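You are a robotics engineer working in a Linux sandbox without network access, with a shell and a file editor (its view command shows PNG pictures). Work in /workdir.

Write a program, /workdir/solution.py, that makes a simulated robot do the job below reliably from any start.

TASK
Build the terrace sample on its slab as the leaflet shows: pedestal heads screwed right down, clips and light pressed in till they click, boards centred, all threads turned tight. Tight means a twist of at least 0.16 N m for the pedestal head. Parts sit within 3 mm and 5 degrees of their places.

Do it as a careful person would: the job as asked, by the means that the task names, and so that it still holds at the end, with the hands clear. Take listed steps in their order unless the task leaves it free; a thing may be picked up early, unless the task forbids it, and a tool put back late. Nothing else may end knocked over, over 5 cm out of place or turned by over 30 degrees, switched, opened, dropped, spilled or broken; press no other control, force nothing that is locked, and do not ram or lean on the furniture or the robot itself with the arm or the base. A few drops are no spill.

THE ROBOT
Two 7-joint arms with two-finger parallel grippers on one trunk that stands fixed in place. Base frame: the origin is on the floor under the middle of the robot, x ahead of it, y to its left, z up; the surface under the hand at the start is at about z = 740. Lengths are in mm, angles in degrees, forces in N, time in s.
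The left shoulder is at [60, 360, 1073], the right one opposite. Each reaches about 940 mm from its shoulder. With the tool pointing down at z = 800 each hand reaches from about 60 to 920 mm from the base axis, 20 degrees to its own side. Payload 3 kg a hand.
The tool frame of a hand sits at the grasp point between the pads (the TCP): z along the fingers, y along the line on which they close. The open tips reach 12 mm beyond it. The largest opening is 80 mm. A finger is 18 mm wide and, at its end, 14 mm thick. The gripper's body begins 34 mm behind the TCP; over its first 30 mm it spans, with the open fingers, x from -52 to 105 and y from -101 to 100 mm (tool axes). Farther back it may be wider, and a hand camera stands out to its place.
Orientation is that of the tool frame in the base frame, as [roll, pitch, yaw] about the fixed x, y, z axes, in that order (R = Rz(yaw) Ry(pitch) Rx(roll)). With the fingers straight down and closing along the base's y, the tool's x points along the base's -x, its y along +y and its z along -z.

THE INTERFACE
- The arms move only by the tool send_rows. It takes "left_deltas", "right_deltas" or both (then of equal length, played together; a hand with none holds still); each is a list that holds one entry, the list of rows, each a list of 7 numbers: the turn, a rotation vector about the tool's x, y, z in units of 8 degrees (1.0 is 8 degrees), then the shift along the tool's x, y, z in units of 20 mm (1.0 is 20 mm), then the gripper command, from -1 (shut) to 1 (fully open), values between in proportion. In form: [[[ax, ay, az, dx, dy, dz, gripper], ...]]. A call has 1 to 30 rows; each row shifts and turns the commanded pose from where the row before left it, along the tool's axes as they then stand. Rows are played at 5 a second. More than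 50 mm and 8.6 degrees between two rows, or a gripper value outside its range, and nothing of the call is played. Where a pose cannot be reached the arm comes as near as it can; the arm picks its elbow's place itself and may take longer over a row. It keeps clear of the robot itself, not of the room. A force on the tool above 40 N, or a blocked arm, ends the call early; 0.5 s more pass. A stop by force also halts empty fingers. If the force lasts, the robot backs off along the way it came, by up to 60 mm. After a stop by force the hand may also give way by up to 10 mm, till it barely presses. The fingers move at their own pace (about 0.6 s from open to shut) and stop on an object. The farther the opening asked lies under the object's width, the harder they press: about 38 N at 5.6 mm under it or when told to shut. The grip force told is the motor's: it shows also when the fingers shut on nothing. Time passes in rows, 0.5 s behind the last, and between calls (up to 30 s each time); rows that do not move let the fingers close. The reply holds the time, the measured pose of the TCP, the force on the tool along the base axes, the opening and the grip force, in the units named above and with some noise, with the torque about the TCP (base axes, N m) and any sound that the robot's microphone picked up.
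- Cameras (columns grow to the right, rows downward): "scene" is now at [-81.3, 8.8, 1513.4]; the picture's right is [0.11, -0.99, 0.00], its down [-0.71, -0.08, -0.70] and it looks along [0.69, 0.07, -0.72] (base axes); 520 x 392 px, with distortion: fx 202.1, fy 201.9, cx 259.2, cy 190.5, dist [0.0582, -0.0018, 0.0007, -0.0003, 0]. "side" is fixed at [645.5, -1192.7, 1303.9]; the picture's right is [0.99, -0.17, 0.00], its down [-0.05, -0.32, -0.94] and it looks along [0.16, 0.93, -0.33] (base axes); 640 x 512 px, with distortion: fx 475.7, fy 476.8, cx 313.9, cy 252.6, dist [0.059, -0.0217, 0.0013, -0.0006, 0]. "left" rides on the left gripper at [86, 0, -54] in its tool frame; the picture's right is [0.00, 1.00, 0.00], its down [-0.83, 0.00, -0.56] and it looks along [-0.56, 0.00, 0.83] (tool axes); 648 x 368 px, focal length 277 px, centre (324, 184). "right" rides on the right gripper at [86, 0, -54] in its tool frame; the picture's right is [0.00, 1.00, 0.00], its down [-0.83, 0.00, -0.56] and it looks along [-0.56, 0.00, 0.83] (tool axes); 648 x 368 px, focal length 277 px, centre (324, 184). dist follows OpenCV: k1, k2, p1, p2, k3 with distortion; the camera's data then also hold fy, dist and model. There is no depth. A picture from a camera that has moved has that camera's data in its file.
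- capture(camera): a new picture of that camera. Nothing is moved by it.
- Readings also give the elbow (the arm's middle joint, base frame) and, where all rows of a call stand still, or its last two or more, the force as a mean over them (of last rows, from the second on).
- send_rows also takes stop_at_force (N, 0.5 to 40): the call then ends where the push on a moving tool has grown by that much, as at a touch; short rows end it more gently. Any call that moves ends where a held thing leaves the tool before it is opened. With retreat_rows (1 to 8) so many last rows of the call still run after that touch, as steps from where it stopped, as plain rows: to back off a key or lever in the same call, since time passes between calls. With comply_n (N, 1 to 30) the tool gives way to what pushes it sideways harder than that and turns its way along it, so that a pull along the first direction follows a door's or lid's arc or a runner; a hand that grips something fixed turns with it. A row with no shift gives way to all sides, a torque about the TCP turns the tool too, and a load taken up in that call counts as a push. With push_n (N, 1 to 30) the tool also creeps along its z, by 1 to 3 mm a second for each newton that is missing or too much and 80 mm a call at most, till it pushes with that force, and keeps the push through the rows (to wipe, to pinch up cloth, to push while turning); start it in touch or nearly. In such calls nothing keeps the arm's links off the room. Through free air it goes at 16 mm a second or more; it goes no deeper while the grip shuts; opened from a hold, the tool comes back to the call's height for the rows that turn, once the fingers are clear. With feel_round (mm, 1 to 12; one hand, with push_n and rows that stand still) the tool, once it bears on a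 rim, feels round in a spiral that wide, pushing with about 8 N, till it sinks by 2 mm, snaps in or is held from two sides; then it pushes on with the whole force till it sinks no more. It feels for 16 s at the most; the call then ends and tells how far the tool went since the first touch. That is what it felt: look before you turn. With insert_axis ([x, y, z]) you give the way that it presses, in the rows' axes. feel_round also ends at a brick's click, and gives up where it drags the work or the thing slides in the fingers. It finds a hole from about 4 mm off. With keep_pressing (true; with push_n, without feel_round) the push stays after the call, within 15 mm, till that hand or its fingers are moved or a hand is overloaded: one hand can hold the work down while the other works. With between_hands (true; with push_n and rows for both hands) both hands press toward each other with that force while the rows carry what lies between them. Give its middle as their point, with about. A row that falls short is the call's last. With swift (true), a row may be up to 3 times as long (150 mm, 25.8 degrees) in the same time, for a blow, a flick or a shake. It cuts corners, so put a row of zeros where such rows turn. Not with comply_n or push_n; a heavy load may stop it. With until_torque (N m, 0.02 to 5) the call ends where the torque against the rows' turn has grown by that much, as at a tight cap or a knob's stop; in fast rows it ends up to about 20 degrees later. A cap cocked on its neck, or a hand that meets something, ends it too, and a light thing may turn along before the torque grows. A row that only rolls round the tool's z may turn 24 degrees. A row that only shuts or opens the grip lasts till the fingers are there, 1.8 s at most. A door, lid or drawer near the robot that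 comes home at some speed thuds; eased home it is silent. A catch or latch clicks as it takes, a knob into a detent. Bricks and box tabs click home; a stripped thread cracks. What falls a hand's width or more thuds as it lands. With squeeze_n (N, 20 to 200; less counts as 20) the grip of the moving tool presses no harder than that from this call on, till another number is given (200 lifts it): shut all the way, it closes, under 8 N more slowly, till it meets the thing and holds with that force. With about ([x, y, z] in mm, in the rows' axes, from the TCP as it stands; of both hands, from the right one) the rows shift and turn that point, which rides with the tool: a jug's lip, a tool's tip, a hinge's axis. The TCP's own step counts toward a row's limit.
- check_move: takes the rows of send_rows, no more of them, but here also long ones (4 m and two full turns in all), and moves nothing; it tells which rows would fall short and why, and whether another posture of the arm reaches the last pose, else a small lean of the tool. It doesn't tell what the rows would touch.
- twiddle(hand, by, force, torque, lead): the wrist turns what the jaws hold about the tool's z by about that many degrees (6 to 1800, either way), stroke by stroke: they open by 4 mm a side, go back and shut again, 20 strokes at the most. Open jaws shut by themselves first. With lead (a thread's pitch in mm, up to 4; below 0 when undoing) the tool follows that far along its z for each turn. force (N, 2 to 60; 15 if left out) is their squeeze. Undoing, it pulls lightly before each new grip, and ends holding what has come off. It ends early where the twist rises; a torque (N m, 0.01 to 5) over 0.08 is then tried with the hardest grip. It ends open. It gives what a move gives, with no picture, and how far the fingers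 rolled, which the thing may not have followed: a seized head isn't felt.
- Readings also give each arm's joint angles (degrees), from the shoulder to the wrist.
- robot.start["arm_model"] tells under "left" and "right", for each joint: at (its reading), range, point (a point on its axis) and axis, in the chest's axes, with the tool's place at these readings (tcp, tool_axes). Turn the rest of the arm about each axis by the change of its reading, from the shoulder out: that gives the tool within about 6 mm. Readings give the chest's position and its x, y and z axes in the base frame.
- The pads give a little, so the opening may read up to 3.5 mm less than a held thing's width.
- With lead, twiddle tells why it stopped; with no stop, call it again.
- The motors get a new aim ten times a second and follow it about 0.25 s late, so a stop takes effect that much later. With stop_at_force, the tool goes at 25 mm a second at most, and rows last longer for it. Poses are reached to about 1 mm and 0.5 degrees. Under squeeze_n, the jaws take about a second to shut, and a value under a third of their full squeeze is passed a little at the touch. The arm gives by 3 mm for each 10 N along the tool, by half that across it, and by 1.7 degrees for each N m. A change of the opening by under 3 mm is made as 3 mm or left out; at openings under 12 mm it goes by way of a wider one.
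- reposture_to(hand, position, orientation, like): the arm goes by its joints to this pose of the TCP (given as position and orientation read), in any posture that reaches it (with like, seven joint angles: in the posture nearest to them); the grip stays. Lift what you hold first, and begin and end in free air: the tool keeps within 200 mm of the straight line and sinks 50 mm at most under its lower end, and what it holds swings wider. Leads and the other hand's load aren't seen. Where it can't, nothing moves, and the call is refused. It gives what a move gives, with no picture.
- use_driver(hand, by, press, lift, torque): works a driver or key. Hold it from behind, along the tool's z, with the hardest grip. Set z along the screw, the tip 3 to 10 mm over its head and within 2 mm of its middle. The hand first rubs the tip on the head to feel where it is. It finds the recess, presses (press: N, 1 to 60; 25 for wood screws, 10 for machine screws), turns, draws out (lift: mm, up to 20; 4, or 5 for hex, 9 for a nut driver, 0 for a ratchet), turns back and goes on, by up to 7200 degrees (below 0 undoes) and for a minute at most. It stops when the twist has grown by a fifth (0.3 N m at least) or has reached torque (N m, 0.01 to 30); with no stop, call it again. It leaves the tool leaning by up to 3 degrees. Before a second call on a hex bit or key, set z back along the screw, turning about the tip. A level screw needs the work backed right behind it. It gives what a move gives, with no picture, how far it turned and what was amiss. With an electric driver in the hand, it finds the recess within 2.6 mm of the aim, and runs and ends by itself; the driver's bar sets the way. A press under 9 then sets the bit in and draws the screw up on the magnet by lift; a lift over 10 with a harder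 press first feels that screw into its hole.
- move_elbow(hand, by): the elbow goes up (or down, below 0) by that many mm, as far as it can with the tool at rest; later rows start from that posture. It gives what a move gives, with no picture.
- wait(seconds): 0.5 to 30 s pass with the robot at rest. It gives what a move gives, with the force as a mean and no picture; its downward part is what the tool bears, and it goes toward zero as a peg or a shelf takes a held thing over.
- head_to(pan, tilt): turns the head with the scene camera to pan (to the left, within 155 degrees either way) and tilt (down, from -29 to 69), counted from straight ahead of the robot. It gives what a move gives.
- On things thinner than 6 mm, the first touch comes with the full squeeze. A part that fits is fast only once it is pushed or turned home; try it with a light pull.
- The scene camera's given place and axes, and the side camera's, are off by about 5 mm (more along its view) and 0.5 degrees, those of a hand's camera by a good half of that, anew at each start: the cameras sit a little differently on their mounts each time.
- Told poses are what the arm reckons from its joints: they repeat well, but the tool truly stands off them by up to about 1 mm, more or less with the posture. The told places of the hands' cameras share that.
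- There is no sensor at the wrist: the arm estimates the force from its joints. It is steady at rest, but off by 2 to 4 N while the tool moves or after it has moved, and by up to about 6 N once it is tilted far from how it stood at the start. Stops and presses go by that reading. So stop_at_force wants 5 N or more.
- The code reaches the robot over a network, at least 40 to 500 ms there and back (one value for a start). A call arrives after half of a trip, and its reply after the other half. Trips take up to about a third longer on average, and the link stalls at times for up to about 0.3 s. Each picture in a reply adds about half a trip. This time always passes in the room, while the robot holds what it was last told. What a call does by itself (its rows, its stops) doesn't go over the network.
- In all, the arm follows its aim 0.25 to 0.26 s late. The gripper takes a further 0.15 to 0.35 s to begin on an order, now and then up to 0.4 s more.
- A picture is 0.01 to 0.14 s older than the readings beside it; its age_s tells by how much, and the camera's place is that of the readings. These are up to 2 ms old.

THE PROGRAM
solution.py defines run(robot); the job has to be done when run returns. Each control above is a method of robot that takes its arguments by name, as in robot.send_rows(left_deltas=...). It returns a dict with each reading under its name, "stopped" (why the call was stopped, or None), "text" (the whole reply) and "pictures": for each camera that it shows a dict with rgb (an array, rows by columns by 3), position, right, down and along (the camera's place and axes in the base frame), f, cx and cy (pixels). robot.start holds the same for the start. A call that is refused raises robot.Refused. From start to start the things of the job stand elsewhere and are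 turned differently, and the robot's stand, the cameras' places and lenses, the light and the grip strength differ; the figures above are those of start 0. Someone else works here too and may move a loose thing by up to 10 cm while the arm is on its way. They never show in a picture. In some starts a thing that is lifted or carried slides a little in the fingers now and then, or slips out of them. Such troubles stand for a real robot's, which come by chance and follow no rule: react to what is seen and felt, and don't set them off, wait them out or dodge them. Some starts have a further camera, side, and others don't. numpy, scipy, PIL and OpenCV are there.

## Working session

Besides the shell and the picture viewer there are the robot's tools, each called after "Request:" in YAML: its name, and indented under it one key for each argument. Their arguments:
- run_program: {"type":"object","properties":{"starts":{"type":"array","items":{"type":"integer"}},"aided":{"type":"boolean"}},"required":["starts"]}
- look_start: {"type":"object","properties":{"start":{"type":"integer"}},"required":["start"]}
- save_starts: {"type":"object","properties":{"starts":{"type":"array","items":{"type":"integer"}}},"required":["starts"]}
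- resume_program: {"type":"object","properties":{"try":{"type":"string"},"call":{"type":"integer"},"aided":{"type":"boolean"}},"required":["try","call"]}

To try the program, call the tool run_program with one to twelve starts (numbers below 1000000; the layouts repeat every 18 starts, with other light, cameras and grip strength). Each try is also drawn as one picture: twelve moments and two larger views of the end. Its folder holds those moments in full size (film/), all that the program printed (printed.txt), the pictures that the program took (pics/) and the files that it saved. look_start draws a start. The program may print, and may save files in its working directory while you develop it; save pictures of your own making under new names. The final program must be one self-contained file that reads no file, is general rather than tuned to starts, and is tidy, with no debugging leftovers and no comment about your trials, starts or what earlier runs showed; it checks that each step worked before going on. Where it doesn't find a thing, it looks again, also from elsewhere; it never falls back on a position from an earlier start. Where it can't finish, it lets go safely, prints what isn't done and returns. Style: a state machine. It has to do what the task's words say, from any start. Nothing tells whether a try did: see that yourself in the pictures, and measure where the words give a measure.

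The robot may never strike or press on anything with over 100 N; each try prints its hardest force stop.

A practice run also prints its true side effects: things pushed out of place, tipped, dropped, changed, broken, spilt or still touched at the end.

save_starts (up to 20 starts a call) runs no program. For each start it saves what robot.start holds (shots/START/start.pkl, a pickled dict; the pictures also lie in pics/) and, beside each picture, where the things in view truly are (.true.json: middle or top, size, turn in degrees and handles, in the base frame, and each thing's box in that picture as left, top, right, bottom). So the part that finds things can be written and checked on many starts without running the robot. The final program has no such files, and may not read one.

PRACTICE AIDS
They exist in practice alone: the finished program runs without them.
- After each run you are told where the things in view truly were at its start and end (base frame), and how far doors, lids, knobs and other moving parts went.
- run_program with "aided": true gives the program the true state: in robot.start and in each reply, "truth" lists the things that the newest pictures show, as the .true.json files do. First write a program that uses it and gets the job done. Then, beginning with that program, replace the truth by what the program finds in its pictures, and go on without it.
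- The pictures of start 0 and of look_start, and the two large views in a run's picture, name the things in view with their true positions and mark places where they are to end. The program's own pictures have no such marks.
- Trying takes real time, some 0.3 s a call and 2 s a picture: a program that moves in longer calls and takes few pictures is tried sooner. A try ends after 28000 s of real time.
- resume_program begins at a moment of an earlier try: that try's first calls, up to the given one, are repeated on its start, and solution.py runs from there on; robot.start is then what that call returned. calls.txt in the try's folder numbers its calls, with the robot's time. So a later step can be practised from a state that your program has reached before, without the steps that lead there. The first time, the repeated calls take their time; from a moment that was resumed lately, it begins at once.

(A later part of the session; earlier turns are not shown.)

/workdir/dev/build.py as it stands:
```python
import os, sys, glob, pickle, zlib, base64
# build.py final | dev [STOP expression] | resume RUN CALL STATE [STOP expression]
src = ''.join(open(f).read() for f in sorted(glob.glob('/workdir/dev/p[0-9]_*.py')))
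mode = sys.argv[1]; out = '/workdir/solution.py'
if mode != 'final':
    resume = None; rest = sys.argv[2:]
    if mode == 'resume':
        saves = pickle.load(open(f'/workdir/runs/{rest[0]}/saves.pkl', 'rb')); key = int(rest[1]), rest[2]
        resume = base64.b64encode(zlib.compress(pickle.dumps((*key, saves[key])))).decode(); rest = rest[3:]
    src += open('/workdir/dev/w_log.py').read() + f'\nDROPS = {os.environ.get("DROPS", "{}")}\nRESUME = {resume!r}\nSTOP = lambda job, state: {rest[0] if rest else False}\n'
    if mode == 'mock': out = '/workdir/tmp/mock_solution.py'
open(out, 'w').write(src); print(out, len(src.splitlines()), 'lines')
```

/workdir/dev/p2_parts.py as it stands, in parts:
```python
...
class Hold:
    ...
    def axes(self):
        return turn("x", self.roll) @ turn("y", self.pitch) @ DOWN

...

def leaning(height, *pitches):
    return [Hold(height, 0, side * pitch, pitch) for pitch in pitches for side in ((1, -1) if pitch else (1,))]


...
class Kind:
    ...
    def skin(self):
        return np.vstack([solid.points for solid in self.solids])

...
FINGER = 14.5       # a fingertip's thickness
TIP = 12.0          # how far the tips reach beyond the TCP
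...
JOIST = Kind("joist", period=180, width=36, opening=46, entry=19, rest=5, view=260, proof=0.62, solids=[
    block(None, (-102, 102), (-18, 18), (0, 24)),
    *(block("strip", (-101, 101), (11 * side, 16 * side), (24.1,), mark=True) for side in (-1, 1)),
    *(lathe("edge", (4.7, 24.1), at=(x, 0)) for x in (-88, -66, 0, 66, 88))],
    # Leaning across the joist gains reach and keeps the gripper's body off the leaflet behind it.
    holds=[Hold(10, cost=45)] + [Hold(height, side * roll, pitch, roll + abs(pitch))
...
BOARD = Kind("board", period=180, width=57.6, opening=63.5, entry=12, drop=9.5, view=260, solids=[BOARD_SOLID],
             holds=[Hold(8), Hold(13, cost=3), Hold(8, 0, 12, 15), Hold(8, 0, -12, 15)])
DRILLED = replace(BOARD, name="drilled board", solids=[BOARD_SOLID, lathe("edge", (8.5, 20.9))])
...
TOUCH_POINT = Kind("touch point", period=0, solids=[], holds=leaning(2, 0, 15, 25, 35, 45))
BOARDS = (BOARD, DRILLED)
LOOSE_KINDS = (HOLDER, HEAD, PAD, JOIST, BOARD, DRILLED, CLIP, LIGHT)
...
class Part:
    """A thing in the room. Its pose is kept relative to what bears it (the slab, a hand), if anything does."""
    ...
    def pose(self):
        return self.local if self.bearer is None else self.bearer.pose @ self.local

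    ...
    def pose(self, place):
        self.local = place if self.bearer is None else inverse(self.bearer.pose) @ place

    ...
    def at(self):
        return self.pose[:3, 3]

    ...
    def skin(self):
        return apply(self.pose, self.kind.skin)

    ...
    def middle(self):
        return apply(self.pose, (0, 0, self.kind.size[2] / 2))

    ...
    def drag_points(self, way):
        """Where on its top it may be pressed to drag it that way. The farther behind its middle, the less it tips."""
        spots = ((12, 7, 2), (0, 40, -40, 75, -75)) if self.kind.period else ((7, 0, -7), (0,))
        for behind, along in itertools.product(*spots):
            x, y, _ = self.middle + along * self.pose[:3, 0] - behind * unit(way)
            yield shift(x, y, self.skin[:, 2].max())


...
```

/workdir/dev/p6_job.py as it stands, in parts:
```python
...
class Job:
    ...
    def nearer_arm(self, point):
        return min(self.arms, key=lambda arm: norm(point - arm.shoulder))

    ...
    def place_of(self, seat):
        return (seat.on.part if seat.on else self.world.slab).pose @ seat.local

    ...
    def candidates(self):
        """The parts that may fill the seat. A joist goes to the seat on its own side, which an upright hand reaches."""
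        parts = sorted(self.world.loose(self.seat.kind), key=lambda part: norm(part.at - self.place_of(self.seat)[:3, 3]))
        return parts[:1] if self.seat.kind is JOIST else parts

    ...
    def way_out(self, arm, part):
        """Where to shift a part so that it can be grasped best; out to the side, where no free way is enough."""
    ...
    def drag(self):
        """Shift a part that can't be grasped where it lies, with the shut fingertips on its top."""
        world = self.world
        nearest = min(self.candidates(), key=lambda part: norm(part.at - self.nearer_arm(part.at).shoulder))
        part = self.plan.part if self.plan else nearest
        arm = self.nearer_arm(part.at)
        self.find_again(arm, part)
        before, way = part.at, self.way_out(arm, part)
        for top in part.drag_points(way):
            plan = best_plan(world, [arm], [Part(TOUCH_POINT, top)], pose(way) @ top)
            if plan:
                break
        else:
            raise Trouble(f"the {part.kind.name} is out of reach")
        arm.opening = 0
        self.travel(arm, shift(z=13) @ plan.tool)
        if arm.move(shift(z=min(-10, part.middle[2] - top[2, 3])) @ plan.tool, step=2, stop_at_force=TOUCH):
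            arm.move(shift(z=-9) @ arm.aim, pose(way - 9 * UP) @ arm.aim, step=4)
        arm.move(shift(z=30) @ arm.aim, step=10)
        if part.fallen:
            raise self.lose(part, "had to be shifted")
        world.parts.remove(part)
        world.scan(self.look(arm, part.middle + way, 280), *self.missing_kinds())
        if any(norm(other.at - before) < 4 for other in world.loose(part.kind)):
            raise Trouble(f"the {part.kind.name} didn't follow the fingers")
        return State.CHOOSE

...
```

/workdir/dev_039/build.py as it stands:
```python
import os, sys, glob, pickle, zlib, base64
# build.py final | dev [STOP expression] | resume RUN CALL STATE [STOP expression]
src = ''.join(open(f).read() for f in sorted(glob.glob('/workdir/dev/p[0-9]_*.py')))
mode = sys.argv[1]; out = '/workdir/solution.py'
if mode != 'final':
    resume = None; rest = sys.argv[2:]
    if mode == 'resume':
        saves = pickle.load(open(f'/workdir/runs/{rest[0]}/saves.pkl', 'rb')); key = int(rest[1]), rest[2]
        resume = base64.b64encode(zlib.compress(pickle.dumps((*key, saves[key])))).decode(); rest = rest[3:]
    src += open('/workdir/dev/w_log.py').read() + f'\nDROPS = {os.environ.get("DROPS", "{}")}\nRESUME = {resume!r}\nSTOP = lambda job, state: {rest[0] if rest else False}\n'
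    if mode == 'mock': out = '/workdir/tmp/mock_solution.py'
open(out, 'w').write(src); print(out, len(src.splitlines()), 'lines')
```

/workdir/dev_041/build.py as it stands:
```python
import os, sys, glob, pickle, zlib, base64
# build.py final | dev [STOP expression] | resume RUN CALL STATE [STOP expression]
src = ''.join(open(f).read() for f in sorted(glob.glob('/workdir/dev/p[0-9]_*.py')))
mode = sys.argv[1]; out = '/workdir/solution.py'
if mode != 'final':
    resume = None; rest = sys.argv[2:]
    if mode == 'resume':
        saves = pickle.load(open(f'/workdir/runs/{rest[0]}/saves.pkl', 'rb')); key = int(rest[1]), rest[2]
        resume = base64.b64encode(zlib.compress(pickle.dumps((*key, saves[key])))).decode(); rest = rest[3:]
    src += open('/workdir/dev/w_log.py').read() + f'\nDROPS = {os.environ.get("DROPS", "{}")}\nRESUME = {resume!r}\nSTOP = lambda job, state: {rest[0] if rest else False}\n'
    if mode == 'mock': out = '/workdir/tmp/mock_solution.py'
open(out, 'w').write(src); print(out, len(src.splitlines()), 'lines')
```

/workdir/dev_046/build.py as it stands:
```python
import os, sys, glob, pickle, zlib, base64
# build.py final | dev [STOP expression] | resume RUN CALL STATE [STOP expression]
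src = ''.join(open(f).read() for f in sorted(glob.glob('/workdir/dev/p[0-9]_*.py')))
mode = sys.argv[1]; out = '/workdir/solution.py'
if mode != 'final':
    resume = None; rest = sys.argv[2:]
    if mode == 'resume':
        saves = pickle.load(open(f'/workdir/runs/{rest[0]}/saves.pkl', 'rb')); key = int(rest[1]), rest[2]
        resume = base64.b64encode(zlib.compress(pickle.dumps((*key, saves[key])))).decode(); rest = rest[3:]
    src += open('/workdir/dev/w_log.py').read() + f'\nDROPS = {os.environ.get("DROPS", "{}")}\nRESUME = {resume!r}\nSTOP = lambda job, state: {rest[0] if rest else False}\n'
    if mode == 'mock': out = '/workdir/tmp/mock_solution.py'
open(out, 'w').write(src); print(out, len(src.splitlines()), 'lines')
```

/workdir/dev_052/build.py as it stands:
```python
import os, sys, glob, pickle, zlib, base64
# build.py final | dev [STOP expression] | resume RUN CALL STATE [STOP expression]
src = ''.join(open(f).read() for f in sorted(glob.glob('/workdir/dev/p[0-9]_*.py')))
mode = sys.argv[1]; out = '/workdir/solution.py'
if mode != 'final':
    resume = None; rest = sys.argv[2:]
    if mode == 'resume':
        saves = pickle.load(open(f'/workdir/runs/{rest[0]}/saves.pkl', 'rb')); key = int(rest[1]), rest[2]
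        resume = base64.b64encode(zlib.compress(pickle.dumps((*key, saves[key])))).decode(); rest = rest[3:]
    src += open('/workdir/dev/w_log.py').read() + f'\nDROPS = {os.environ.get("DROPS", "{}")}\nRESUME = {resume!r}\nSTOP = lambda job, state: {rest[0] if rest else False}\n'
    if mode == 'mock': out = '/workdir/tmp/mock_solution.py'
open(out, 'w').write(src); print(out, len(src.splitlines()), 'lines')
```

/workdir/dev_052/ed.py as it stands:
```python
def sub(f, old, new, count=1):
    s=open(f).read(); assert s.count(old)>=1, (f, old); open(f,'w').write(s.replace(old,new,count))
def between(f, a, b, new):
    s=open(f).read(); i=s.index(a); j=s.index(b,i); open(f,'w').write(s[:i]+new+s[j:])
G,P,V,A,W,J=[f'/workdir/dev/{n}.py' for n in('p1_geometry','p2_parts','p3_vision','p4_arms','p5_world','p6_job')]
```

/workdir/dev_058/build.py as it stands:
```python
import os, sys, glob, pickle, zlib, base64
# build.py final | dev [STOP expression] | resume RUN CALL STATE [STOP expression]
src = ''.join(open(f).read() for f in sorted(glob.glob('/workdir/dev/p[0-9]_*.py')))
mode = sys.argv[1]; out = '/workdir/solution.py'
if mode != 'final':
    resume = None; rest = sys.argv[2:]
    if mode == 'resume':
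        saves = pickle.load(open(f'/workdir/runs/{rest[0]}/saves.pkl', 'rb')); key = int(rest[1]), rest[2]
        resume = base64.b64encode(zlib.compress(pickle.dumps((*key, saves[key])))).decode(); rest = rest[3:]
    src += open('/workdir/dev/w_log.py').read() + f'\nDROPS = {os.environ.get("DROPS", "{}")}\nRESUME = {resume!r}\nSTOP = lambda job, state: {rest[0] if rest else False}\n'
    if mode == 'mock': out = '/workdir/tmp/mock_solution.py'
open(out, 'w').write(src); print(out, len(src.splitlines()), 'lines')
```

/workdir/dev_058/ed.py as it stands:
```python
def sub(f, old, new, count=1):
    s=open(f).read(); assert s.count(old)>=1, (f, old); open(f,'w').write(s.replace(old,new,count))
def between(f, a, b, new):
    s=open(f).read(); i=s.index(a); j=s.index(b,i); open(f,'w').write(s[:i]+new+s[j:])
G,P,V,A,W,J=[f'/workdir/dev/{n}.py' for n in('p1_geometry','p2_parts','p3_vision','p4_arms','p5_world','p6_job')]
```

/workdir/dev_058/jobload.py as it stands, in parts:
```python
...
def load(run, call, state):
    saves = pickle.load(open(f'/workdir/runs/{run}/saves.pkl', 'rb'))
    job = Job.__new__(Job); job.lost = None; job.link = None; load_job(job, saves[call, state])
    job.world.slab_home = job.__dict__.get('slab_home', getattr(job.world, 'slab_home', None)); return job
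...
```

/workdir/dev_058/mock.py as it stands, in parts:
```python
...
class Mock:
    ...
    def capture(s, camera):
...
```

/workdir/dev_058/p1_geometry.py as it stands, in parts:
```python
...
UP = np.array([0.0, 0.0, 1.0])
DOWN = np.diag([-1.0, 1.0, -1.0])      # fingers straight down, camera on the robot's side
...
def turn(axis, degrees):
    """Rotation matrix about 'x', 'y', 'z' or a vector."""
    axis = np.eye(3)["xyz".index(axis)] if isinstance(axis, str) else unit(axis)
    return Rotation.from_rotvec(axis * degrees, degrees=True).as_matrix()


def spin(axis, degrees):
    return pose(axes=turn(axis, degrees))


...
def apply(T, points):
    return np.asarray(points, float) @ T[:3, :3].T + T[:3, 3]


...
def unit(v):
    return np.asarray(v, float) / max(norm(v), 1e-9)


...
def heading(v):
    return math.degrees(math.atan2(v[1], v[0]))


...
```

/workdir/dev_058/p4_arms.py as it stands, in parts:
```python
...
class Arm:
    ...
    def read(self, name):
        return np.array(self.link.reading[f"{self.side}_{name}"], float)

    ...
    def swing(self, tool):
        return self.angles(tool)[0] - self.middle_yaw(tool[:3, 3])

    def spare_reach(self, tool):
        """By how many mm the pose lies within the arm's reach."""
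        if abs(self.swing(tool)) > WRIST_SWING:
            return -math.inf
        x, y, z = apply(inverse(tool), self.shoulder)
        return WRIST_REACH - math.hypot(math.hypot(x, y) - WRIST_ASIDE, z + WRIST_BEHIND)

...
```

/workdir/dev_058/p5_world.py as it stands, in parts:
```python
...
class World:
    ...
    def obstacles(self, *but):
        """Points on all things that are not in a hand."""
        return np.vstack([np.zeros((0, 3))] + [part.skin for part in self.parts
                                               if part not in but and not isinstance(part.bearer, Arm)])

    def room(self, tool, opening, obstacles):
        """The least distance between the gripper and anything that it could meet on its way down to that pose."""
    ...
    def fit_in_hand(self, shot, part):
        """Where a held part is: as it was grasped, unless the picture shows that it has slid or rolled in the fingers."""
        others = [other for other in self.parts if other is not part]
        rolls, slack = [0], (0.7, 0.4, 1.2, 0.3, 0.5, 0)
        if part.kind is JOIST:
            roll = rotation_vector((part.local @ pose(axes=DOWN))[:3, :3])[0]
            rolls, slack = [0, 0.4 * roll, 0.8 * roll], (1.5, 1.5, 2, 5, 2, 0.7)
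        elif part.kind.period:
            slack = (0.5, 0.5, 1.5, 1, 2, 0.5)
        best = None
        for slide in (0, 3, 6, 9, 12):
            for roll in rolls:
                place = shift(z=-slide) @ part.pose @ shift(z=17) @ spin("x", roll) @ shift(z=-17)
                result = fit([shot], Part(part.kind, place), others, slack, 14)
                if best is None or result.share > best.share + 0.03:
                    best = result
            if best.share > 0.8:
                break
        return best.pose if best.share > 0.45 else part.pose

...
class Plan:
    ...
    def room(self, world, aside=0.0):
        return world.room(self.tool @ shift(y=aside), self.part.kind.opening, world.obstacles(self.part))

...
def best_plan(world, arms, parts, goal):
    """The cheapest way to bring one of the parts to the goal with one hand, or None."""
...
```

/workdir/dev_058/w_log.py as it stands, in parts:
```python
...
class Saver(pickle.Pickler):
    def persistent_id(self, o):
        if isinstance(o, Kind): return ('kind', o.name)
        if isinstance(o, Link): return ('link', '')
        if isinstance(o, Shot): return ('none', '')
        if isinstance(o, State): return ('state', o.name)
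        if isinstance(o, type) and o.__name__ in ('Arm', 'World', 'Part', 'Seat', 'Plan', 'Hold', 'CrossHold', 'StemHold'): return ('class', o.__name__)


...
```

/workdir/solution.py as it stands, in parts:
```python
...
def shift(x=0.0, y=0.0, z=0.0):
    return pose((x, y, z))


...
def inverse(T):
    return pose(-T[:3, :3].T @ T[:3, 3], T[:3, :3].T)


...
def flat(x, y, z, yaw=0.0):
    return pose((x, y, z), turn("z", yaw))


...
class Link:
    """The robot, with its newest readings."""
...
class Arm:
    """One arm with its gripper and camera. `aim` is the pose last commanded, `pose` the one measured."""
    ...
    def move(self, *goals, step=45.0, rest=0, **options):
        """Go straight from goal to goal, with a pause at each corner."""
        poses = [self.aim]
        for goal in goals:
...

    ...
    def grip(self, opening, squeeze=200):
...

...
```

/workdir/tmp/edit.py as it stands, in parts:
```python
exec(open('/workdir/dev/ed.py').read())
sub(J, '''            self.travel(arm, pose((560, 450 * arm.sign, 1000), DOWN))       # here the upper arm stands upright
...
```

```bash
cd /workdir && cat > tmp/hook.py <<'EOF'
exec(open('/workdir/dev/jobload.py').read())
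for run, call in (('059_start274',311),('059_start275',291)):
    job = load(run, call, 'DRAG'); w = job.world
    part = job.candidates()[0]; arm = job.nearer_arm(part.at)
    P = part.pose if part.pose[:3,1] @ (part.at - arm.shoulder) > 0 else part.pose @ spin('z', 180)   # y points away
    dense = apply(P, np.stack(np.meshgrid(np.arange(-102,103,2), (-18,-9,0,9,18), (0,12,18,24)), -1).reshape(-1,3))
    obst = np.vstack([w.obstacles(part), dense])
    res = []
    for opening in (0, 80):
      for pitch in (0, 15, 25, 35, 45, 52, 58, -15, -25, -35, -45):
        for roll in (0, 5, 10, -5, -10):
          for yaw in range(0, 360, 10):
            A = turn('z', yaw) @ turn('x', roll) @ turn('y', pitch) @ DOWN      # in the part's frame
            side = 1 if A[1,1] > 0 else -1
            ys = (side*opening/2, side*(opening/2+FINGER)) if opening else (-FINGER, FINGER)
            pts = np.array([(x, y, z) for x in np.linspace(-10,10,11) for y in ys for z in np.linspace(TIP, -5, 18)]) @ A.T
            depth = 7
            z0 = 24 - depth - pts[:,2].min()
            low = pts[pts[:,2] + z0 <= 24.01]
            c = low[low[:,1].argmin()]
            for along in (0, 40, -40, 80, -80):
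                T = P @ pose((along - c[0], 18 + 2.5 - c[1], z0), A)
                s = arm.spare_reach(T)
                if s > -12 and abs(arm.swing(T)) < 133:
                    r = w.room(T, opening, obst)
                    if r > 0.5: res.append((round(s,1), opening, pitch, roll, yaw, along, round(r,1)))
    res.sort(reverse=True)
    print(run, len(res))
    for key in ((0,0),(0,None),(80,0),(80,None)):
        print(' ', key, [r for r in res if r[1]==key[0] and (key[1] is None or r[5]==0)][:5])
    print('  roll0', [r for r in res if r[1]==80 and r[3]==0 and r[5]==0][:8])
EOF
python3 tmp/hook.py
```

```text
059_start274 41
  (0, 0) []
  (0, None) []
  (80, 0) [(-8.9, 80, 52, 5, 250, 0, 1.3), (-9.5, 80, 58, 5, 250, 0, 1.1), (-11.3, 80, 45, 5, 250, 0, 1.9)]
  (80, None) [(3.5, 80, 58, 10, 240, -80, 1.3), (3.2, 80, 58, 5, 240, -80, 1.3), (1.6, 80, 58, 10, 250, -80, 1.2), (0.9, 80, 52, 5, 240, -80, 1.7), (0.2, 80, 52, 10, 240, -80, 1.7)]
  roll0 []
059_start275 251
  (0, 0) [(-11.2, 0, -35, 10, 100, 0, 1.9)]
  (0, None) [(32.7, 0, 58, -10, 310, 80, 1.4), (32.4, 0, 52, -10, 310, 80, 1.9), (30.4, 0, 58, -10, 320, 80, 1.6), (29.6, 0, 45, -10, 310, 80, 1.9), (29.2, 0, 52, -5, 310, 80, 1.8)]
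  (80, 0) [(0.4, 80, 52, 0, 330, 0, 2.0), (0.2, 80, 58, 0, 330, 0, 1.9), (0.1, 80, 52, 5, 330, 0, 1.9), (-0.2, 80, 58, -10, 320, 0, 1.6), (-0.5, 80, 52, -10, 320, 0, 1.9)]
  (80, None) [(47.5, 80, 58, -10, 330, 80, 1.9), (46.9, 80, 58, -5, 330, 80, 1.8), (46.6, 80, 52, 5, 340, 80, 1.8), (45.4, 80, 58, 0, 340, 80, 1.8), (45.1, 80, 58, -5, 340, 80, 2.1)]
  roll0 [(0.4, 80, 52, 0, 330, 0, 2.0), (0.2, 80, 58, 0, 330, 0, 1.9), (-1.9, 80, 45, 0, 330, 0, 2.0), (-5.6, 80, 52, 0, 320, 0, 1.9), (-6.2, 80, 45, 0, 320, 0, 1.9), (-8.1, 80, 58, 0, 320, 0, 1.7), (-11.5, 80, -35, 0, 90, 0, 1.8), (-11.8, 80, 35, 0, 330, 0, 2.3)]
```

```bash
cd /workdir && cat > tmp/exp_tail.py <<'EOF'


def run(robot):
    np.set_printoptions(precision=1, suppress=True)
    link = Link(robot)
    arm = Arm.__new__(Arm); arm.link, arm.side, arm.sign = link, "right", -1
    arm.shoulder = np.array([60, -360, 1073.]); arm.aim, arm.opening, arm.load = arm.pose, 0, None
    def truth():
        r = robot.capture(camera="right")
        t = [t for t in r['truth'] if 'alu' in t['name'] and t['centre'][1] < 0][0]
        return flat(*t['centre'][:2], 740, t['yaw']), t['tilt']      # x across, away from the robot
    arm.move(shift(z=20) @ arm.aim, step=10)
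    for v in VARIANTS:
        v = dict(dict(opening=0, pitch=45, roll=0, deep=9, behind=6, along=0, squeeze=200), **v)
        P, _ = truth()
        A = turn('x', v['roll']) @ turn('y', -v['pitch']) @ turn('z', 180) @ DOWN
        o = v['opening']
        pts = np.array([(x, y * (o / 2 + 14), TIP) for x in (-9, 9) for y in (-1, 1)]) @ A.T
        c = pts[pts[:, 2].argmin()]
        T = P @ pose((v['behind'] - c[0], v['along'] - c[1] * (v['roll'] != 0), 24 - c[2]), A)
        arm.grip(o, v['squeeze'])
        arm.move(shift(z=22) @ T, shift(z=10) @ T, step=10, rest=1)
        arm.move(shift(z=-12) @ T, step=2, stop_at_force=7)
        z = arm.pose[2, 3] - T[2, 3]
        arm.move(shift(z=-v['deep']) @ arm.aim, step=4, rest=1)
        P1, _ = truth(); f0 = arm.read('force')
        arm.move(pose(-9 * P[:3, 0]) @ arm.aim, step=3.1, rest=1)
        P2, tl = truth(); f1 = arm.read('force')
        arm.move(pose(9 * P[:3, 0]) @ arm.aim, step=3.1, rest=1); f2 = arm.read('force')
        print(list(v.values()), 'spare %.0f z %.1f' % (arm.spare_reach(T), z), P[:2, 3], 'moved', (inverse(P1) @ P2)[0, 3].round(1), tl, f0, f1, f2)
        arm.move(shift(z=25 + v['deep']) @ arm.aim, step=10)
EOF
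(cat dev/p[1-5]_*.py tmp/exp_tail.py; echo "VARIANTS = [dict(behind=9), dict(behind=4), dict(behind=6, along=30), dict(behind=6, along=30, deep=3), dict(behind=6, along=30, deep=18), dict(opening=16, along=30), dict(opening=60), dict(along=30, roll=8), dict(along=30, roll=-8), dict(along=30, pitch=36, behind=2), dict(along=30, pitch=55, behind=4)]") > solution.py
```

```text
(no output)
```

Request:
resume_program:
  try: "060_start274"
  call: 316
  aided: true

```text
start 274: the program ran to its end; ended at 677 s after 111 calls; force stops 0; side effects: none; picture: runs/062_start274/film.png
truly, at the start (base frame, mm): pedestal slab middle [740.0, 82.0, 766.0], turned -87.0 degrees; joist pad middle [721.0, -293.0, 744.0], turned -93.0 degrees; joist pad middle [590.0, -385.0, 744.0], turned -94.0 degrees; joist pad middle [780.0, -290.0, 744.0], turned -90.0 degrees; joist pad middle [668.0, -393.0, 744.0], turned -84.0 degrees; aluminium joist middle [857.0, 349.0, 752.0], turned -8.0 degrees; aluminium joist middle [931.0, -218.0, 752.0], turned 16.0 degrees; reeded teak board middle [584.0, 406.0, 750.0], turned -92.0 degrees; drilled teak board middle [770.0, 370.0, 750.0], turned -90.0 degrees; reeded teak board middle [686.0, 388.0, 750.0], turned -89.0 degrees; pedestal head middle [702.0, -142.0, 766.0], turned -85.0 degrees; pedestal head middle [704.0, -221.0, 766.0], turned -98.0 degrees; pedestal head middle [787.0, -137.0, 766.0], turned -86.0 degrees; pedestal head middle [789.0, -223.0, 766.0], turned -94.0 degrees; board clip middle [571.0, -155.0, 754.0], turned -87.0 degrees; board clip middle [574.0, -203.0, 754.0], turned -87.0 degrees
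truly, at the end (base frame, mm): pedestal slab middle [669.0, 81.0, 766.0], turned -88.0 degrees; joist pad middle [578.0, 157.0, 807.0], turned -61.0 degrees; joist pad middle [584.0, -2.0, 807.0], turned -77.0 degrees; joist pad middle [754.0, 165.0, 807.0], turned -58.0 degrees; joist pad middle [760.0, 4.0, 807.0], turned -52.0 degrees; aluminium joist middle [667.0, 160.0, 823.0], turned 92.0 degrees; aluminium joist middle [947.0, -213.0, 752.0], turned 19.0 degrees; reeded teak board middle [584.0, 406.0, 750.0], turned -92.0 degrees; drilled teak board middle [770.0, 370.0, 750.0], turned -90.0 degrees; reeded teak board middle [686.0, 388.0, 750.0], turned -89.0 degrees; pedestal head middle [755.0, 164.0, 804.0], turned -56.0 degrees; pedestal head middle [579.0, 158.0, 804.0], turned -53.0 degrees; pedestal head middle [584.0, -2.0, 804.0], turned -56.0 degrees; pedestal head middle [760.0, 4.0, 804.0], turned -65.0 degrees; board clip middle [577.0, -251.0, 754.0], turned -87.0 degrees; board clip middle [625.0, -248.0, 754.0], turned -87.0 degrees
[0, 45, 0, 9, 9, 0, 200] spare -1 z 0.1 [ 932. -218.] moved -5.1 0 [-3.8  0.9 14.3] [ 4.1  1.7 12.7] [-4.  -1.7 14.5]
[0, 45, 0, 9, 4, 0, 200] spare 0 z -0.1 [ 936. -217.] moved -8.2 0 [-3.9  0.  15.6] [ 3.4  1.5 14.3] [-3.7 -0.6 14.8]
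[0, 45, 0, 9, 6, 30, 200] spare 3 z 0.2 [ 936. -216.] moved -1.3 0 [ 0.5 -0.7 12.6] [ 1.6 -1.6 12.6] [-2.2 -2.7 15.2]
[0, 45, 0, 3, 6, 30, 200] spare -2 z -0.1 [ 940. -214.] moved -5.4 0 [2.5 0.7 6.6] [0.3 0.4 5.6] [-0.2 -0.6  7.4]
[0, 45, 0, 18, 6, 30, 200] spare -5 z 0.1 [ 942. -213.] moved -2.2 0 [ 0.  -0.2 20.1] [ 0.7 -1.  20. ] [ 1.1 -0.3 19.7]
[16, 45, 0, 9, 6, 30, 200] spare -3 z 0.1 [ 941. -214.] moved -7.3 0 [ 0.1 -1.  13.8] [-0.9 -0.6 13.8] [-2.9 -1.  13.9]
[60, 45, 0, 9, 6, 0, 200] spare -inf z 2.9 [ 946. -213.] moved -5.4 0 [ 2.5  0.1 10.1] [ 2.   0.9 10.5] [-0.9 -2.6  9.6]
[0, 45, 8, 9, 6, 30, 200] spare -5 z -0.2 [ 947. -213.] moved -9.8 0 [ 3.8  3.1 14.3] [ 3.8  0.6 13.7] [-0.5 -2.1 14.9]
[0, 45, -8, 9, 6, 30, 200] spare -inf z -0.5 [ 945. -213.] moved -11.4 0 [ 2.2 -0.3 13.7] [ 5.1  0.3 12.2] [-3.4 -2.4 13.4]
[0, 36, 0, 9, 2, 30, 200] spare -11 z 0.6 [ 944. -214.] moved -5.1 0 [ 2.5  0.  10. ] [ 5.2  1.  11.7] [-2.8 -2.2 12. ]
[0, 55, 0, 9, 4, 30, 200] spare -2 z -0.2 [ 945. -213.] moved 0.0 0 [ 0.8 -0.9 14.1] [ 0.5  0.4 14.4] [ 1.   0.  15.2]
```

```bash
cd /workdir && sed -i 's/arm.move(pose(9 \* P\[:3, 0\])/arm.move(pose(3 * P[:3, 0])/; s/pose(-9 \* P/pose(-12 * P/' tmp/exp_tail.py && (cat dev/p[1-5]_*.py tmp/exp_tail.py; echo "VARIANTS = [dict(behind=6, roll=8), dict(behind=6, roll=-8), dict(behind=6, along=30), dict(behind=8, roll=8, along=30, deep=16), dict(behind=8, roll=-8, along=-30, pitch=55), dict(behind=8, along=30, pitch=55), dict(behind=8, roll=8, along=10, pitch=35), dict(behind=8, roll=-4, along=10), dict(behind=8, along=30, deep=16), dict(behind=8, along=30, opening=16, deep=16), dict(behind=8, along=30, opening=16, pitch=55), dict(behind=8, roll=-8, along=10, pitch=25), dict(behind=8, along=30, pitch=25), dict(behind=8, along=30, pitch=15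), dict(behind=8, along=30, pitch=15, roll=8), dict(behind=-4, along=30, pitch=0)]") > solution.py
```

```text
(no output)
```

Request:
resume_program:
  try: "060_start274"
  call: 316
  aided: true

```text
start 274: the program crashed; ended at 619 s after 55 calls; force stops 0; side effects: terrace clip5 is still touched; picture: runs/063_start274/film.png
truly, at the start (base frame, mm): pedestal slab middle [740.0, 82.0, 766.0], turned -87.0 degrees; joist pad middle [721.0, -293.0, 744.0], turned -93.0 degrees; joist pad middle [590.0, -385.0, 744.0], turned -94.0 degrees; joist pad middle [780.0, -290.0, 744.0], turned -90.0 degrees; joist pad middle [668.0, -393.0, 744.0], turned -84.0 degrees; aluminium joist middle [857.0, 349.0, 752.0], turned -8.0 degrees; aluminium joist middle [931.0, -218.0, 752.0], turned 16.0 degrees; reeded teak board middle [584.0, 406.0, 750.0], turned -92.0 degrees; drilled teak board middle [770.0, 370.0, 750.0], turned -90.0 degrees; reeded teak board middle [686.0, 388.0, 750.0], turned -89.0 degrees; pedestal head middle [702.0, -142.0, 766.0], turned -85.0 degrees; pedestal head middle [704.0, -221.0, 766.0], turned -98.0 degrees; pedestal head middle [787.0, -137.0, 766.0], turned -86.0 degrees; pedestal head middle [789.0, -223.0, 766.0], turned -94.0 degrees; board clip middle [571.0, -155.0, 754.0], turned -87.0 degrees; board clip middle [574.0, -203.0, 754.0], turned -87.0 degrees
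truly, at the end (base frame, mm): pedestal slab middle [669.0, 81.0, 766.0], turned -88.0 degrees; joist pad middle [578.0, 157.0, 807.0], turned -61.0 degrees; joist pad middle [584.0, -2.0, 807.0], turned -77.0 degrees; joist pad middle [754.0, 165.0, 807.0], turned -58.0 degrees; joist pad middle [760.0, 4.0, 807.0], turned -52.0 degrees; aluminium joist middle [667.0, 160.0, 823.0], turned 92.0 degrees; aluminium joist middle [899.0, -230.0, 752.0], turned 23.0 degrees; reeded teak board middle [584.0, 406.0, 750.0], turned -92.0 degrees; drilled teak board middle [770.0, 370.0, 750.0], turned -90.0 degrees; reeded teak board middle [686.0, 388.0, 750.0], turned -89.0 degrees; pedestal head middle [755.0, 164.0, 804.0], turned -56.0 degrees; pedestal head middle [579.0, 158.0, 804.0], turned -53.0 degrees; pedestal head middle [584.0, -2.0, 804.0], turned -56.0 degrees; pedestal head middle [760.0, 4.0, 804.0], turned -65.0 degrees; board clip middle [577.0, -251.0, 754.0], turned -87.0 degrees; board clip middle [625.0, -248.0, 754.0], turned -87.0 degrees
[0, 45, 8, 9, 6, 0, 200] spare 3 z -0.2 [ 932. -218.] moved -9.5 0 [-3.6  1.1 15.8] [ 5.1  1.4 13.3] [-3.5  0.6 15.6]
[0, 45, -8, 9, 6, 0, 200] spare -inf z -0.4 [ 925. -220.] moved -10.4 0 [-4.1 -0.4 14.3] [ 2.3  1.6 12.8] [-4.2 -0.1 14. ]
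[0, 45, 0, 9, 6, 30, 200] spare 20 z 0.1 [ 917. -223.] moved -1.0 0 [-1.3 -2.4 13.9] [ 1.1 -1.4 13. ] [-2.9 -1.9 13.4]
[0, 45, 8, 16, 8, 30, 200] spare 18 z -0.5 [ 918. -223.] moved -7.3 0 [-8.3  1.  26.6] [ 6.   2.  21.7] [-4.6  0.7 24.2]
[0, 55, -8, 9, 8, -30, 200] spare -inf z -0.3 [ 911. -225.] moved -12.9 0 [-2.2 -1.2 15.9] [ 5.2  0.1 14.4] [-2.2 -0.8 15.4]
Traceback (most recent call last):
  File "solution.py", line 1152, in run
    arm.move(shift(z=-12) @ T, step=2, stop_at_force=7)
    ~~~~~~~~^^^^^^^^^^^^^^^^^^^^^^^^^^^^^^^^^^^^^^^^^^^
  File "solution.py", line 787, in move
    return self.play(poses[1:-1] + [goals[-1]] * rest, **options)
           ~~~~~~~~~^^^^^^^^^^^^^^^^^^^^^^^^^^^^^^^^^^^^^^^^^^^^^
  File "solution.py", line 778, in play
    raise Trouble(f"the {self.side} arm was stopped: {stopped}", weight=4 if "limit" in stopped else 1)
<run_path>.Trouble: the right arm was stopped: stopped in row 6 (right hand): the arm was blocked; the commanded pose is now the measured one
```

```bash
cd /workdir && python3 - <<'EOF'
exec(open('/workdir/dev/ed.py').read())
sub(P, '''def leaning(height, *pitches):''', '''class CornerHold(Hold):
    """The shut fingers standing on one outer corner, which slides less than the edge of their pads."""

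    def tool(self, opening):
        corners = np.array([(x, y, TIP) for x in (-9, 9) for y in (-FINGER, FINGER)]) @ self.axes.T
        return pose(self.height * UP - corners[corners[:, 2].argmin()], self.axes)


def leaning(height, *pitches):''')
sub(P, '''BOARDS = (BOARD, DRILLED)''', '''CORNER_POINT = replace(TOUCH_POINT, holds=[CornerHold(2, roll, hold.pitch, hold.cost)
                                           for hold in leaning(2, 8, 15, 25, 35, 45) for roll in (8, -8)])
BOARDS = (BOARD, DRILLED)''')
sub(P, '''        spots = ((12, 7, 2), (0, 40, -40, 75, -75)) if self.kind.period else ((7, 0, -7), (0,))
        for behind, along in itertools.product(*spots):
            x, y, _ = self.middle + along * self.pose[:3, 0] - behind * unit(way)
            yield shift(x, y, self.skin[:, 2].max())
''', '''        spots = ((8, 3), (0, 40, -40, 75, -75)) if self.kind.period else ((7, 0, -7), (0,))
        for behind, along in itertools.product(*spots):
            x, y, _ = self.middle + along * self.pose[:3, 0] - behind * unit(way)
            yield Part(CORNER_POINT if self.kind.period else TOUCH_POINT, shift(x, y, self.skin[:, 2].max()))
''')
sub(J, '''        for top in part.drag_points(way):
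            plan = best_plan(world, [arm], [Part(TOUCH_POINT, top)], pose(way) @ top)
''', '''        if part.kind is JOIST:
            way = 22 * unit(way)    # a finger that slid on to its edge would roll it over
        for top in part.drag_points(way):
            plan = best_plan(world, [arm], [top], pose(way) @ top.pose)
''')
sub(J, 'part.middle[2] - top[2, 3]', 'part.middle[2] - top.at[2]')
EOF
sed -i "s/'CrossHold', 'StemHold')/'CrossHold', 'StemHold', 'CornerHold')/" dev/w_log.py
python3 - <<'EOF'
exec(open('/workdir/dev/jobload.py').read())
for run, call in (('059_start274',311),('059_start275',291)):
    job = load(run, call, 'DRAG'); w = job.world
    part = job.candidates()[0]; arm = job.nearer_arm(part.at); p0 = part.pose
    print(run, part.at, heading(part.pose[:3,0]), w.slab_home[:3,3])
    for dx in (-40,-30, -20, -3, 0, 3, 6, 10, 15):
        part.pose = shift(dx) @ p0
        way = 22*unit(job.way_out(arm, part)); t=time.time()
        for top in part.drag_points(way):
            plan = best_plan(w, [arm], [top], pose(way) @ top.pose)
            if plan: break
        print(dx, bool(best_plan(w, job.arms, [part], job.place_of(job.seat))), way, plan and (apply(inverse(part.pose), top.at), plan.hold.pitch, plan.hold.roll, int(plan.turn), round(arm.spare_reach(plan.tool),1), round(arm.swing(plan.tool)), plan.tool[:3,3]), round(time.time()-t,1))
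EOF
```

```text
059_start274 [ 932.4 -217.3  740.7] -74.49143948651191 [740.1  82.3 740.7]
-40 True [-21.6  -3.9   0. ] (array([ 0.7,  8. , 24.1]), -25, -8, 15, 10.7, -37, array([ 906.5, -227. ,  783.4])) 0.1
-30 False [-21.7  -3.9   0. ] (array([ 0.8,  8. , 24.1]), -25, -8, 15, 1.0, -37, array([ 916.5, -227. ,  783.4])) 0.0
-20 False [-21.6  -4.2   0. ] (array([ 0.6,  8. , 24.1]), 35, -8, 180, 9.0, 122, array([ 920.8, -203.5,  783.7])) 0.1
-3 False [-21.5  -4.6   0. ] (array([ 0.5,  8. , 24.1]), 45, 8, 180, 4.7, 130, array([ 935.1, -227.9,  783.6])) 0.1
0 False [-21.5  -4.6   0. ] (array([ 0.5,  8. , 24.1]), 45, 8, 180, 1.9, 130, array([ 938.1, -227.9,  783.6])) 0.1
3 False [-21.5  -4.6   0. ] (array([-39.5,   8. ,  24.1]), 45, 8, 180, 2.2, 127, array([ 930.4, -189.4,  783.6])) 0.1
6 False [-21.5  -4.6   0. ] (array([-74.5,   8. ,  24.1]), 45, 8, 180, 0.5, 125, array([ 924.1, -155.7,  783.6])) 0.2
10 False [-21.5  -4.5   0. ] (array([-39.8,   3. ,  24.1]), 45, 8, 180, 0.4, 127, array([ 932.5, -190.4,  783.6])) 0.4
15 False [-21.5  -4.5   0. ] None 0.4
059_start275 [941.4 368.2 739.6] 53.76724783216004 [737.1  57.8 739.6]
-40 True [-0.4 22.   0. ] (array([-6.4, -4.8, 24.1]), -25, 8, 345, 20.6, 27, array([907.7, 371.3, 782.3])) 0.1
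-30 True [-22.   -0.4   0. ] (array([ 4.8, -6.4, 24.1]), -25, 8, 345, 3.0, 27, array([925.5, 379.5, 782.3])) 0.0
-20 False [-15.4 -15.7   0. ] (array([ 7.9, -1.1, 24.1]), 35, 8, 180, 14.9, -133, array([927.5, 361.7, 782.6])) 0.1
-3 False [-22.   -0.8   0. ] (array([ 5. , -6.3, 24.1]), 45, 8, 180, 6.7, -131, array([944.2, 356.2, 782.4])) 0.1
0 False [-22.   -0.8   0. ] (array([ 5. , -6.3, 24.1]), 45, 8, 180, 3.8, -131, array([947.2, 356.2, 782.4])) 0.1
3 False [-22.   -0.8   0. ] (array([ 5. , -6.3, 24.1]), 45, 8, 180, 0.9, -131, array([950.2, 356.2, 782.4])) 0.1
6 False [-22.   -1.2   0. ] (array([-34.9,  -6.2,  24.1]), 35, 8, 180, 10.1, -130, array([932.2, 324.1, 782.6])) 0.2
10 False [-22.   -1.2   0. ] (array([-34.9,  -6.2,  24.1]), 35, 8, 180, 6.2, -130, array([936.2, 324.1, 782.6])) 0.2
15 False [-16.7  14.3   0. ] (array([-40.6,  -8. ,  24.1]), 35, 8, 180, 3.0, -130, array([939.3, 318.5, 782.6])) 0.2
```

```bash
cd /workdir && python3 dev/build.py resume 059_start274 311 DRAG "job.seat.kind is CLIP or state is State.FIND_FALLEN"
```

```text
/workdir/solution.py 2098 lines
```

Request:
resume_program:
  try: "059_start274"
  call: 311
  aided: true

```text
start 274: the program ran to its end; ended at 617 s after 35 calls; force stops 0; side effects: none; picture: runs/064_start274/film.png
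truly, at the start (base frame, mm): pedestal slab middle [740.0, 82.0, 766.0], turned -87.0 degrees; joist pad middle [721.0, -293.0, 744.0], turned -93.0 degrees; joist pad middle [590.0, -385.0, 744.0], turned -94.0 degrees; joist pad middle [780.0, -290.0, 744.0], turned -90.0 degrees; joist pad middle [668.0, -393.0, 744.0], turned -84.0 degrees; aluminium joist middle [857.0, 349.0, 752.0], turned -8.0 degrees; aluminium joist middle [931.0, -218.0, 752.0], turned 16.0 degrees; reeded teak board middle [584.0, 406.0, 750.0], turned -92.0 degrees; drilled teak board middle [770.0, 370.0, 750.0], turned -90.0 degrees; reeded teak board middle [686.0, 388.0, 750.0], turned -89.0 degrees; pedestal head middle [702.0, -142.0, 766.0], turned -85.0 degrees; pedestal head middle [704.0, -221.0, 766.0], turned -98.0 degrees; pedestal head middle [787.0, -137.0, 766.0], turned -86.0 degrees; pedestal head middle [789.0, -223.0, 766.0], turned -94.0 degrees; board clip middle [571.0, -155.0, 754.0], turned -87.0 degrees; board clip middle [574.0, -203.0, 754.0], turned -87.0 degrees
truly, at the end (base frame, mm): pedestal slab middle [669.0, 81.0, 766.0], turned -88.0 degrees; joist pad middle [578.0, 157.0, 807.0], turned -61.0 degrees; joist pad middle [584.0, -2.0, 807.0], turned -77.0 degrees; joist pad middle [754.0, 165.0, 807.0], turned -58.0 degrees; joist pad middle [760.0, 4.0, 807.0], turned -52.0 degrees; aluminium joist middle [667.0, 160.0, 823.0], turned 92.0 degrees; aluminium joist middle [672.0, 1.0, 823.0], turned -88.0 degrees; reeded teak board middle [584.0, 406.0, 750.0], turned -92.0 degrees; drilled teak board middle [770.0, 370.0, 750.0], turned -90.0 degrees; reeded teak board middle [686.0, 388.0, 750.0], turned -89.0 degrees; pedestal head middle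 [755.0, 164.0, 804.0], turned -56.0 degrees; pedestal head middle [579.0, 158.0, 804.0], turned -53.0 degrees; pedestal head middle [584.0, -2.0, 804.0], turned -56.0 degrees; pedestal head middle [760.0, 4.0, 804.0], turned -65.0 degrees; board clip middle [571.0, -155.0, 754.0], turned -87.0 degrees; board clip middle [574.0, -203.0, 754.0], turned -87.0 degrees
10 log lines; last: [346] t617 CHOOSE>SIGHT cpu0.6 seat10 left clip [ 618.9 -151.5  752.6] Hold(height=2, roll=0, pitch=0, cost=0, depth=5.0) turn 300 cost 0
```

```bash
cd /workdir && r=$(ls runs | tail -1); cut -c1-200 runs/$r/log.txt; awk '/^DRAG/{f=1} /^(SIGHT|SEARCH)/{f=0} f' runs/$r/log2.txt | grep -E "fit joist.*=(0\.9|1\.0).* L(0\.[789]|1)| DRAG .* 7[78][0-9]\.[0-9]\]" | cut -c1-130 | awk '/fit/{if(!s)print; s=1; next}{s=0; print}'
```

```text
[311] t568 DRAG>CHOOSE cpu1.2 | slab [669.5  81.2 740.1] err [0.5 0.2 0.6] dyaw 0.1 tilt 0.0/0
[321] t568 CHOOSE>DRAG cpu0.0
[321] t590 DRAG>CHOOSE cpu1.1 | slab [669.5  81.2 740.1] err [0.5 0.2 0.6] dyaw 0.1 tilt 0.0/0
[329] t590 CHOOSE>SIGHT cpu0.0 seat9 right joist [ 889.6 -226.5  740.7] Hold(height=1.2, roll=-18, pitch=0, cost=18, depth=5.0) turn 180 cost 26 
[329] t594 SIGHT>GRASP cpu0.2 joist [ 889.7 -226.5  740.7] err [-0.3  0.5  0.7] dyaw 0.3 tilt 0.0/0
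[331] t602 GRASP>CARRY cpu0.0 w36.9
[336] t606 CARRY>LOWER cpu0.2 joist [673.3 -77.7 879.7] err [-0.8  1.   0.6] dyaw -0.3 tilt 7.9/7 inhand [ 1.4  3.5 26.5] [-10.2  -0.1   0.1] | slab [669.   81.6 740.2] err [-0.   0.6  0.7] dyaw 0.1 t
[338] t612 LOWER>RELEASE cpu0.0 off [-0.4  0.6 -0.1] F[ 1.3 -0.3 -0.3]
[344] t617 CHECK>CHOOSE cpu0.1 joist [671.7   1.7 811.3] err [-0.3  0.7  0.4] dyaw 0.2 tilt 0.0/0 | slab [669.1  81.4 739.6] err [0.1 0.4 0.1] dyaw 0.1 tilt 0.0/0
[346] t617 CHOOSE>SIGHT cpu0.6 seat10 left clip [ 618.9 -151.5  752.6] Hold(height=2, roll=0, pitch=0, cost=0, depth=5.0) turn 300 cost 0 
      fit joist at [ 932.4 -217.3  740.7] moved [ 0.  -1.2 -0. ] [ 0.  0. -0.] 292/294=0.99 L0.98
  316 DRAG t556.8 r n13 [936.1, -225.5, 780.4] [168.5, -44.3, 8.4] F[0.6, 0.1, 2.2] Tz0.27 w0.0 J[8, 82, -1, 41, -42, 16, -139] ['
  317 DRAG t559.4 r n10 [915.9, -230.8, 780.3] [168.9, -45.0, 8.0] F[1.7, -0.5, 13.9] Tz0.1 w0.0 J[10, 75, -8, 55, -46, 8, -129] 
      fit joist at [ 910.  -222.   740.7] moved [-0.3 -0.2  0. ] [ 0.   0.  -0.4] 296/302=0.98 L0.91
  325 DRAG t579.4 r n13 [917.4, -205.9, 780.6] [-170.6, -34.6, -5.0] F[0.7, 0.1, 1.8] Tz0.34 w0.0 J[2, 77, 14, 52, -24, 18, -156] 
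  326 DRAG t581.9 r n10 [897.8, -209.7, 780.4] [-170.6, -35.2, -4.9] F[0.4, 0.9, 12.3] Tz0.25 w0.0 J[2, 71, 11, 63, -26, 11, -152]
      fit joist at [ 890.  -228.   740.7] moved [-1.5 -0.2  0. ] [0.  0.  0.4] 302/303=1.00 L1.00
```

```bash
cd /workdir && python3 dev/build.py final && python3 -m py_compile solution.py && awk 'length>125' solution.py | wc -l; grep -nE "open\(|truth|pickle|practice" solution.py; python3 dev/audit.py 2>&1 | tail -5; cp solution.py solution_065.py; rm -rf dev_065; cp -r dev dev_065
```

```text
/workdir/solution.py 1943 lines
0
```

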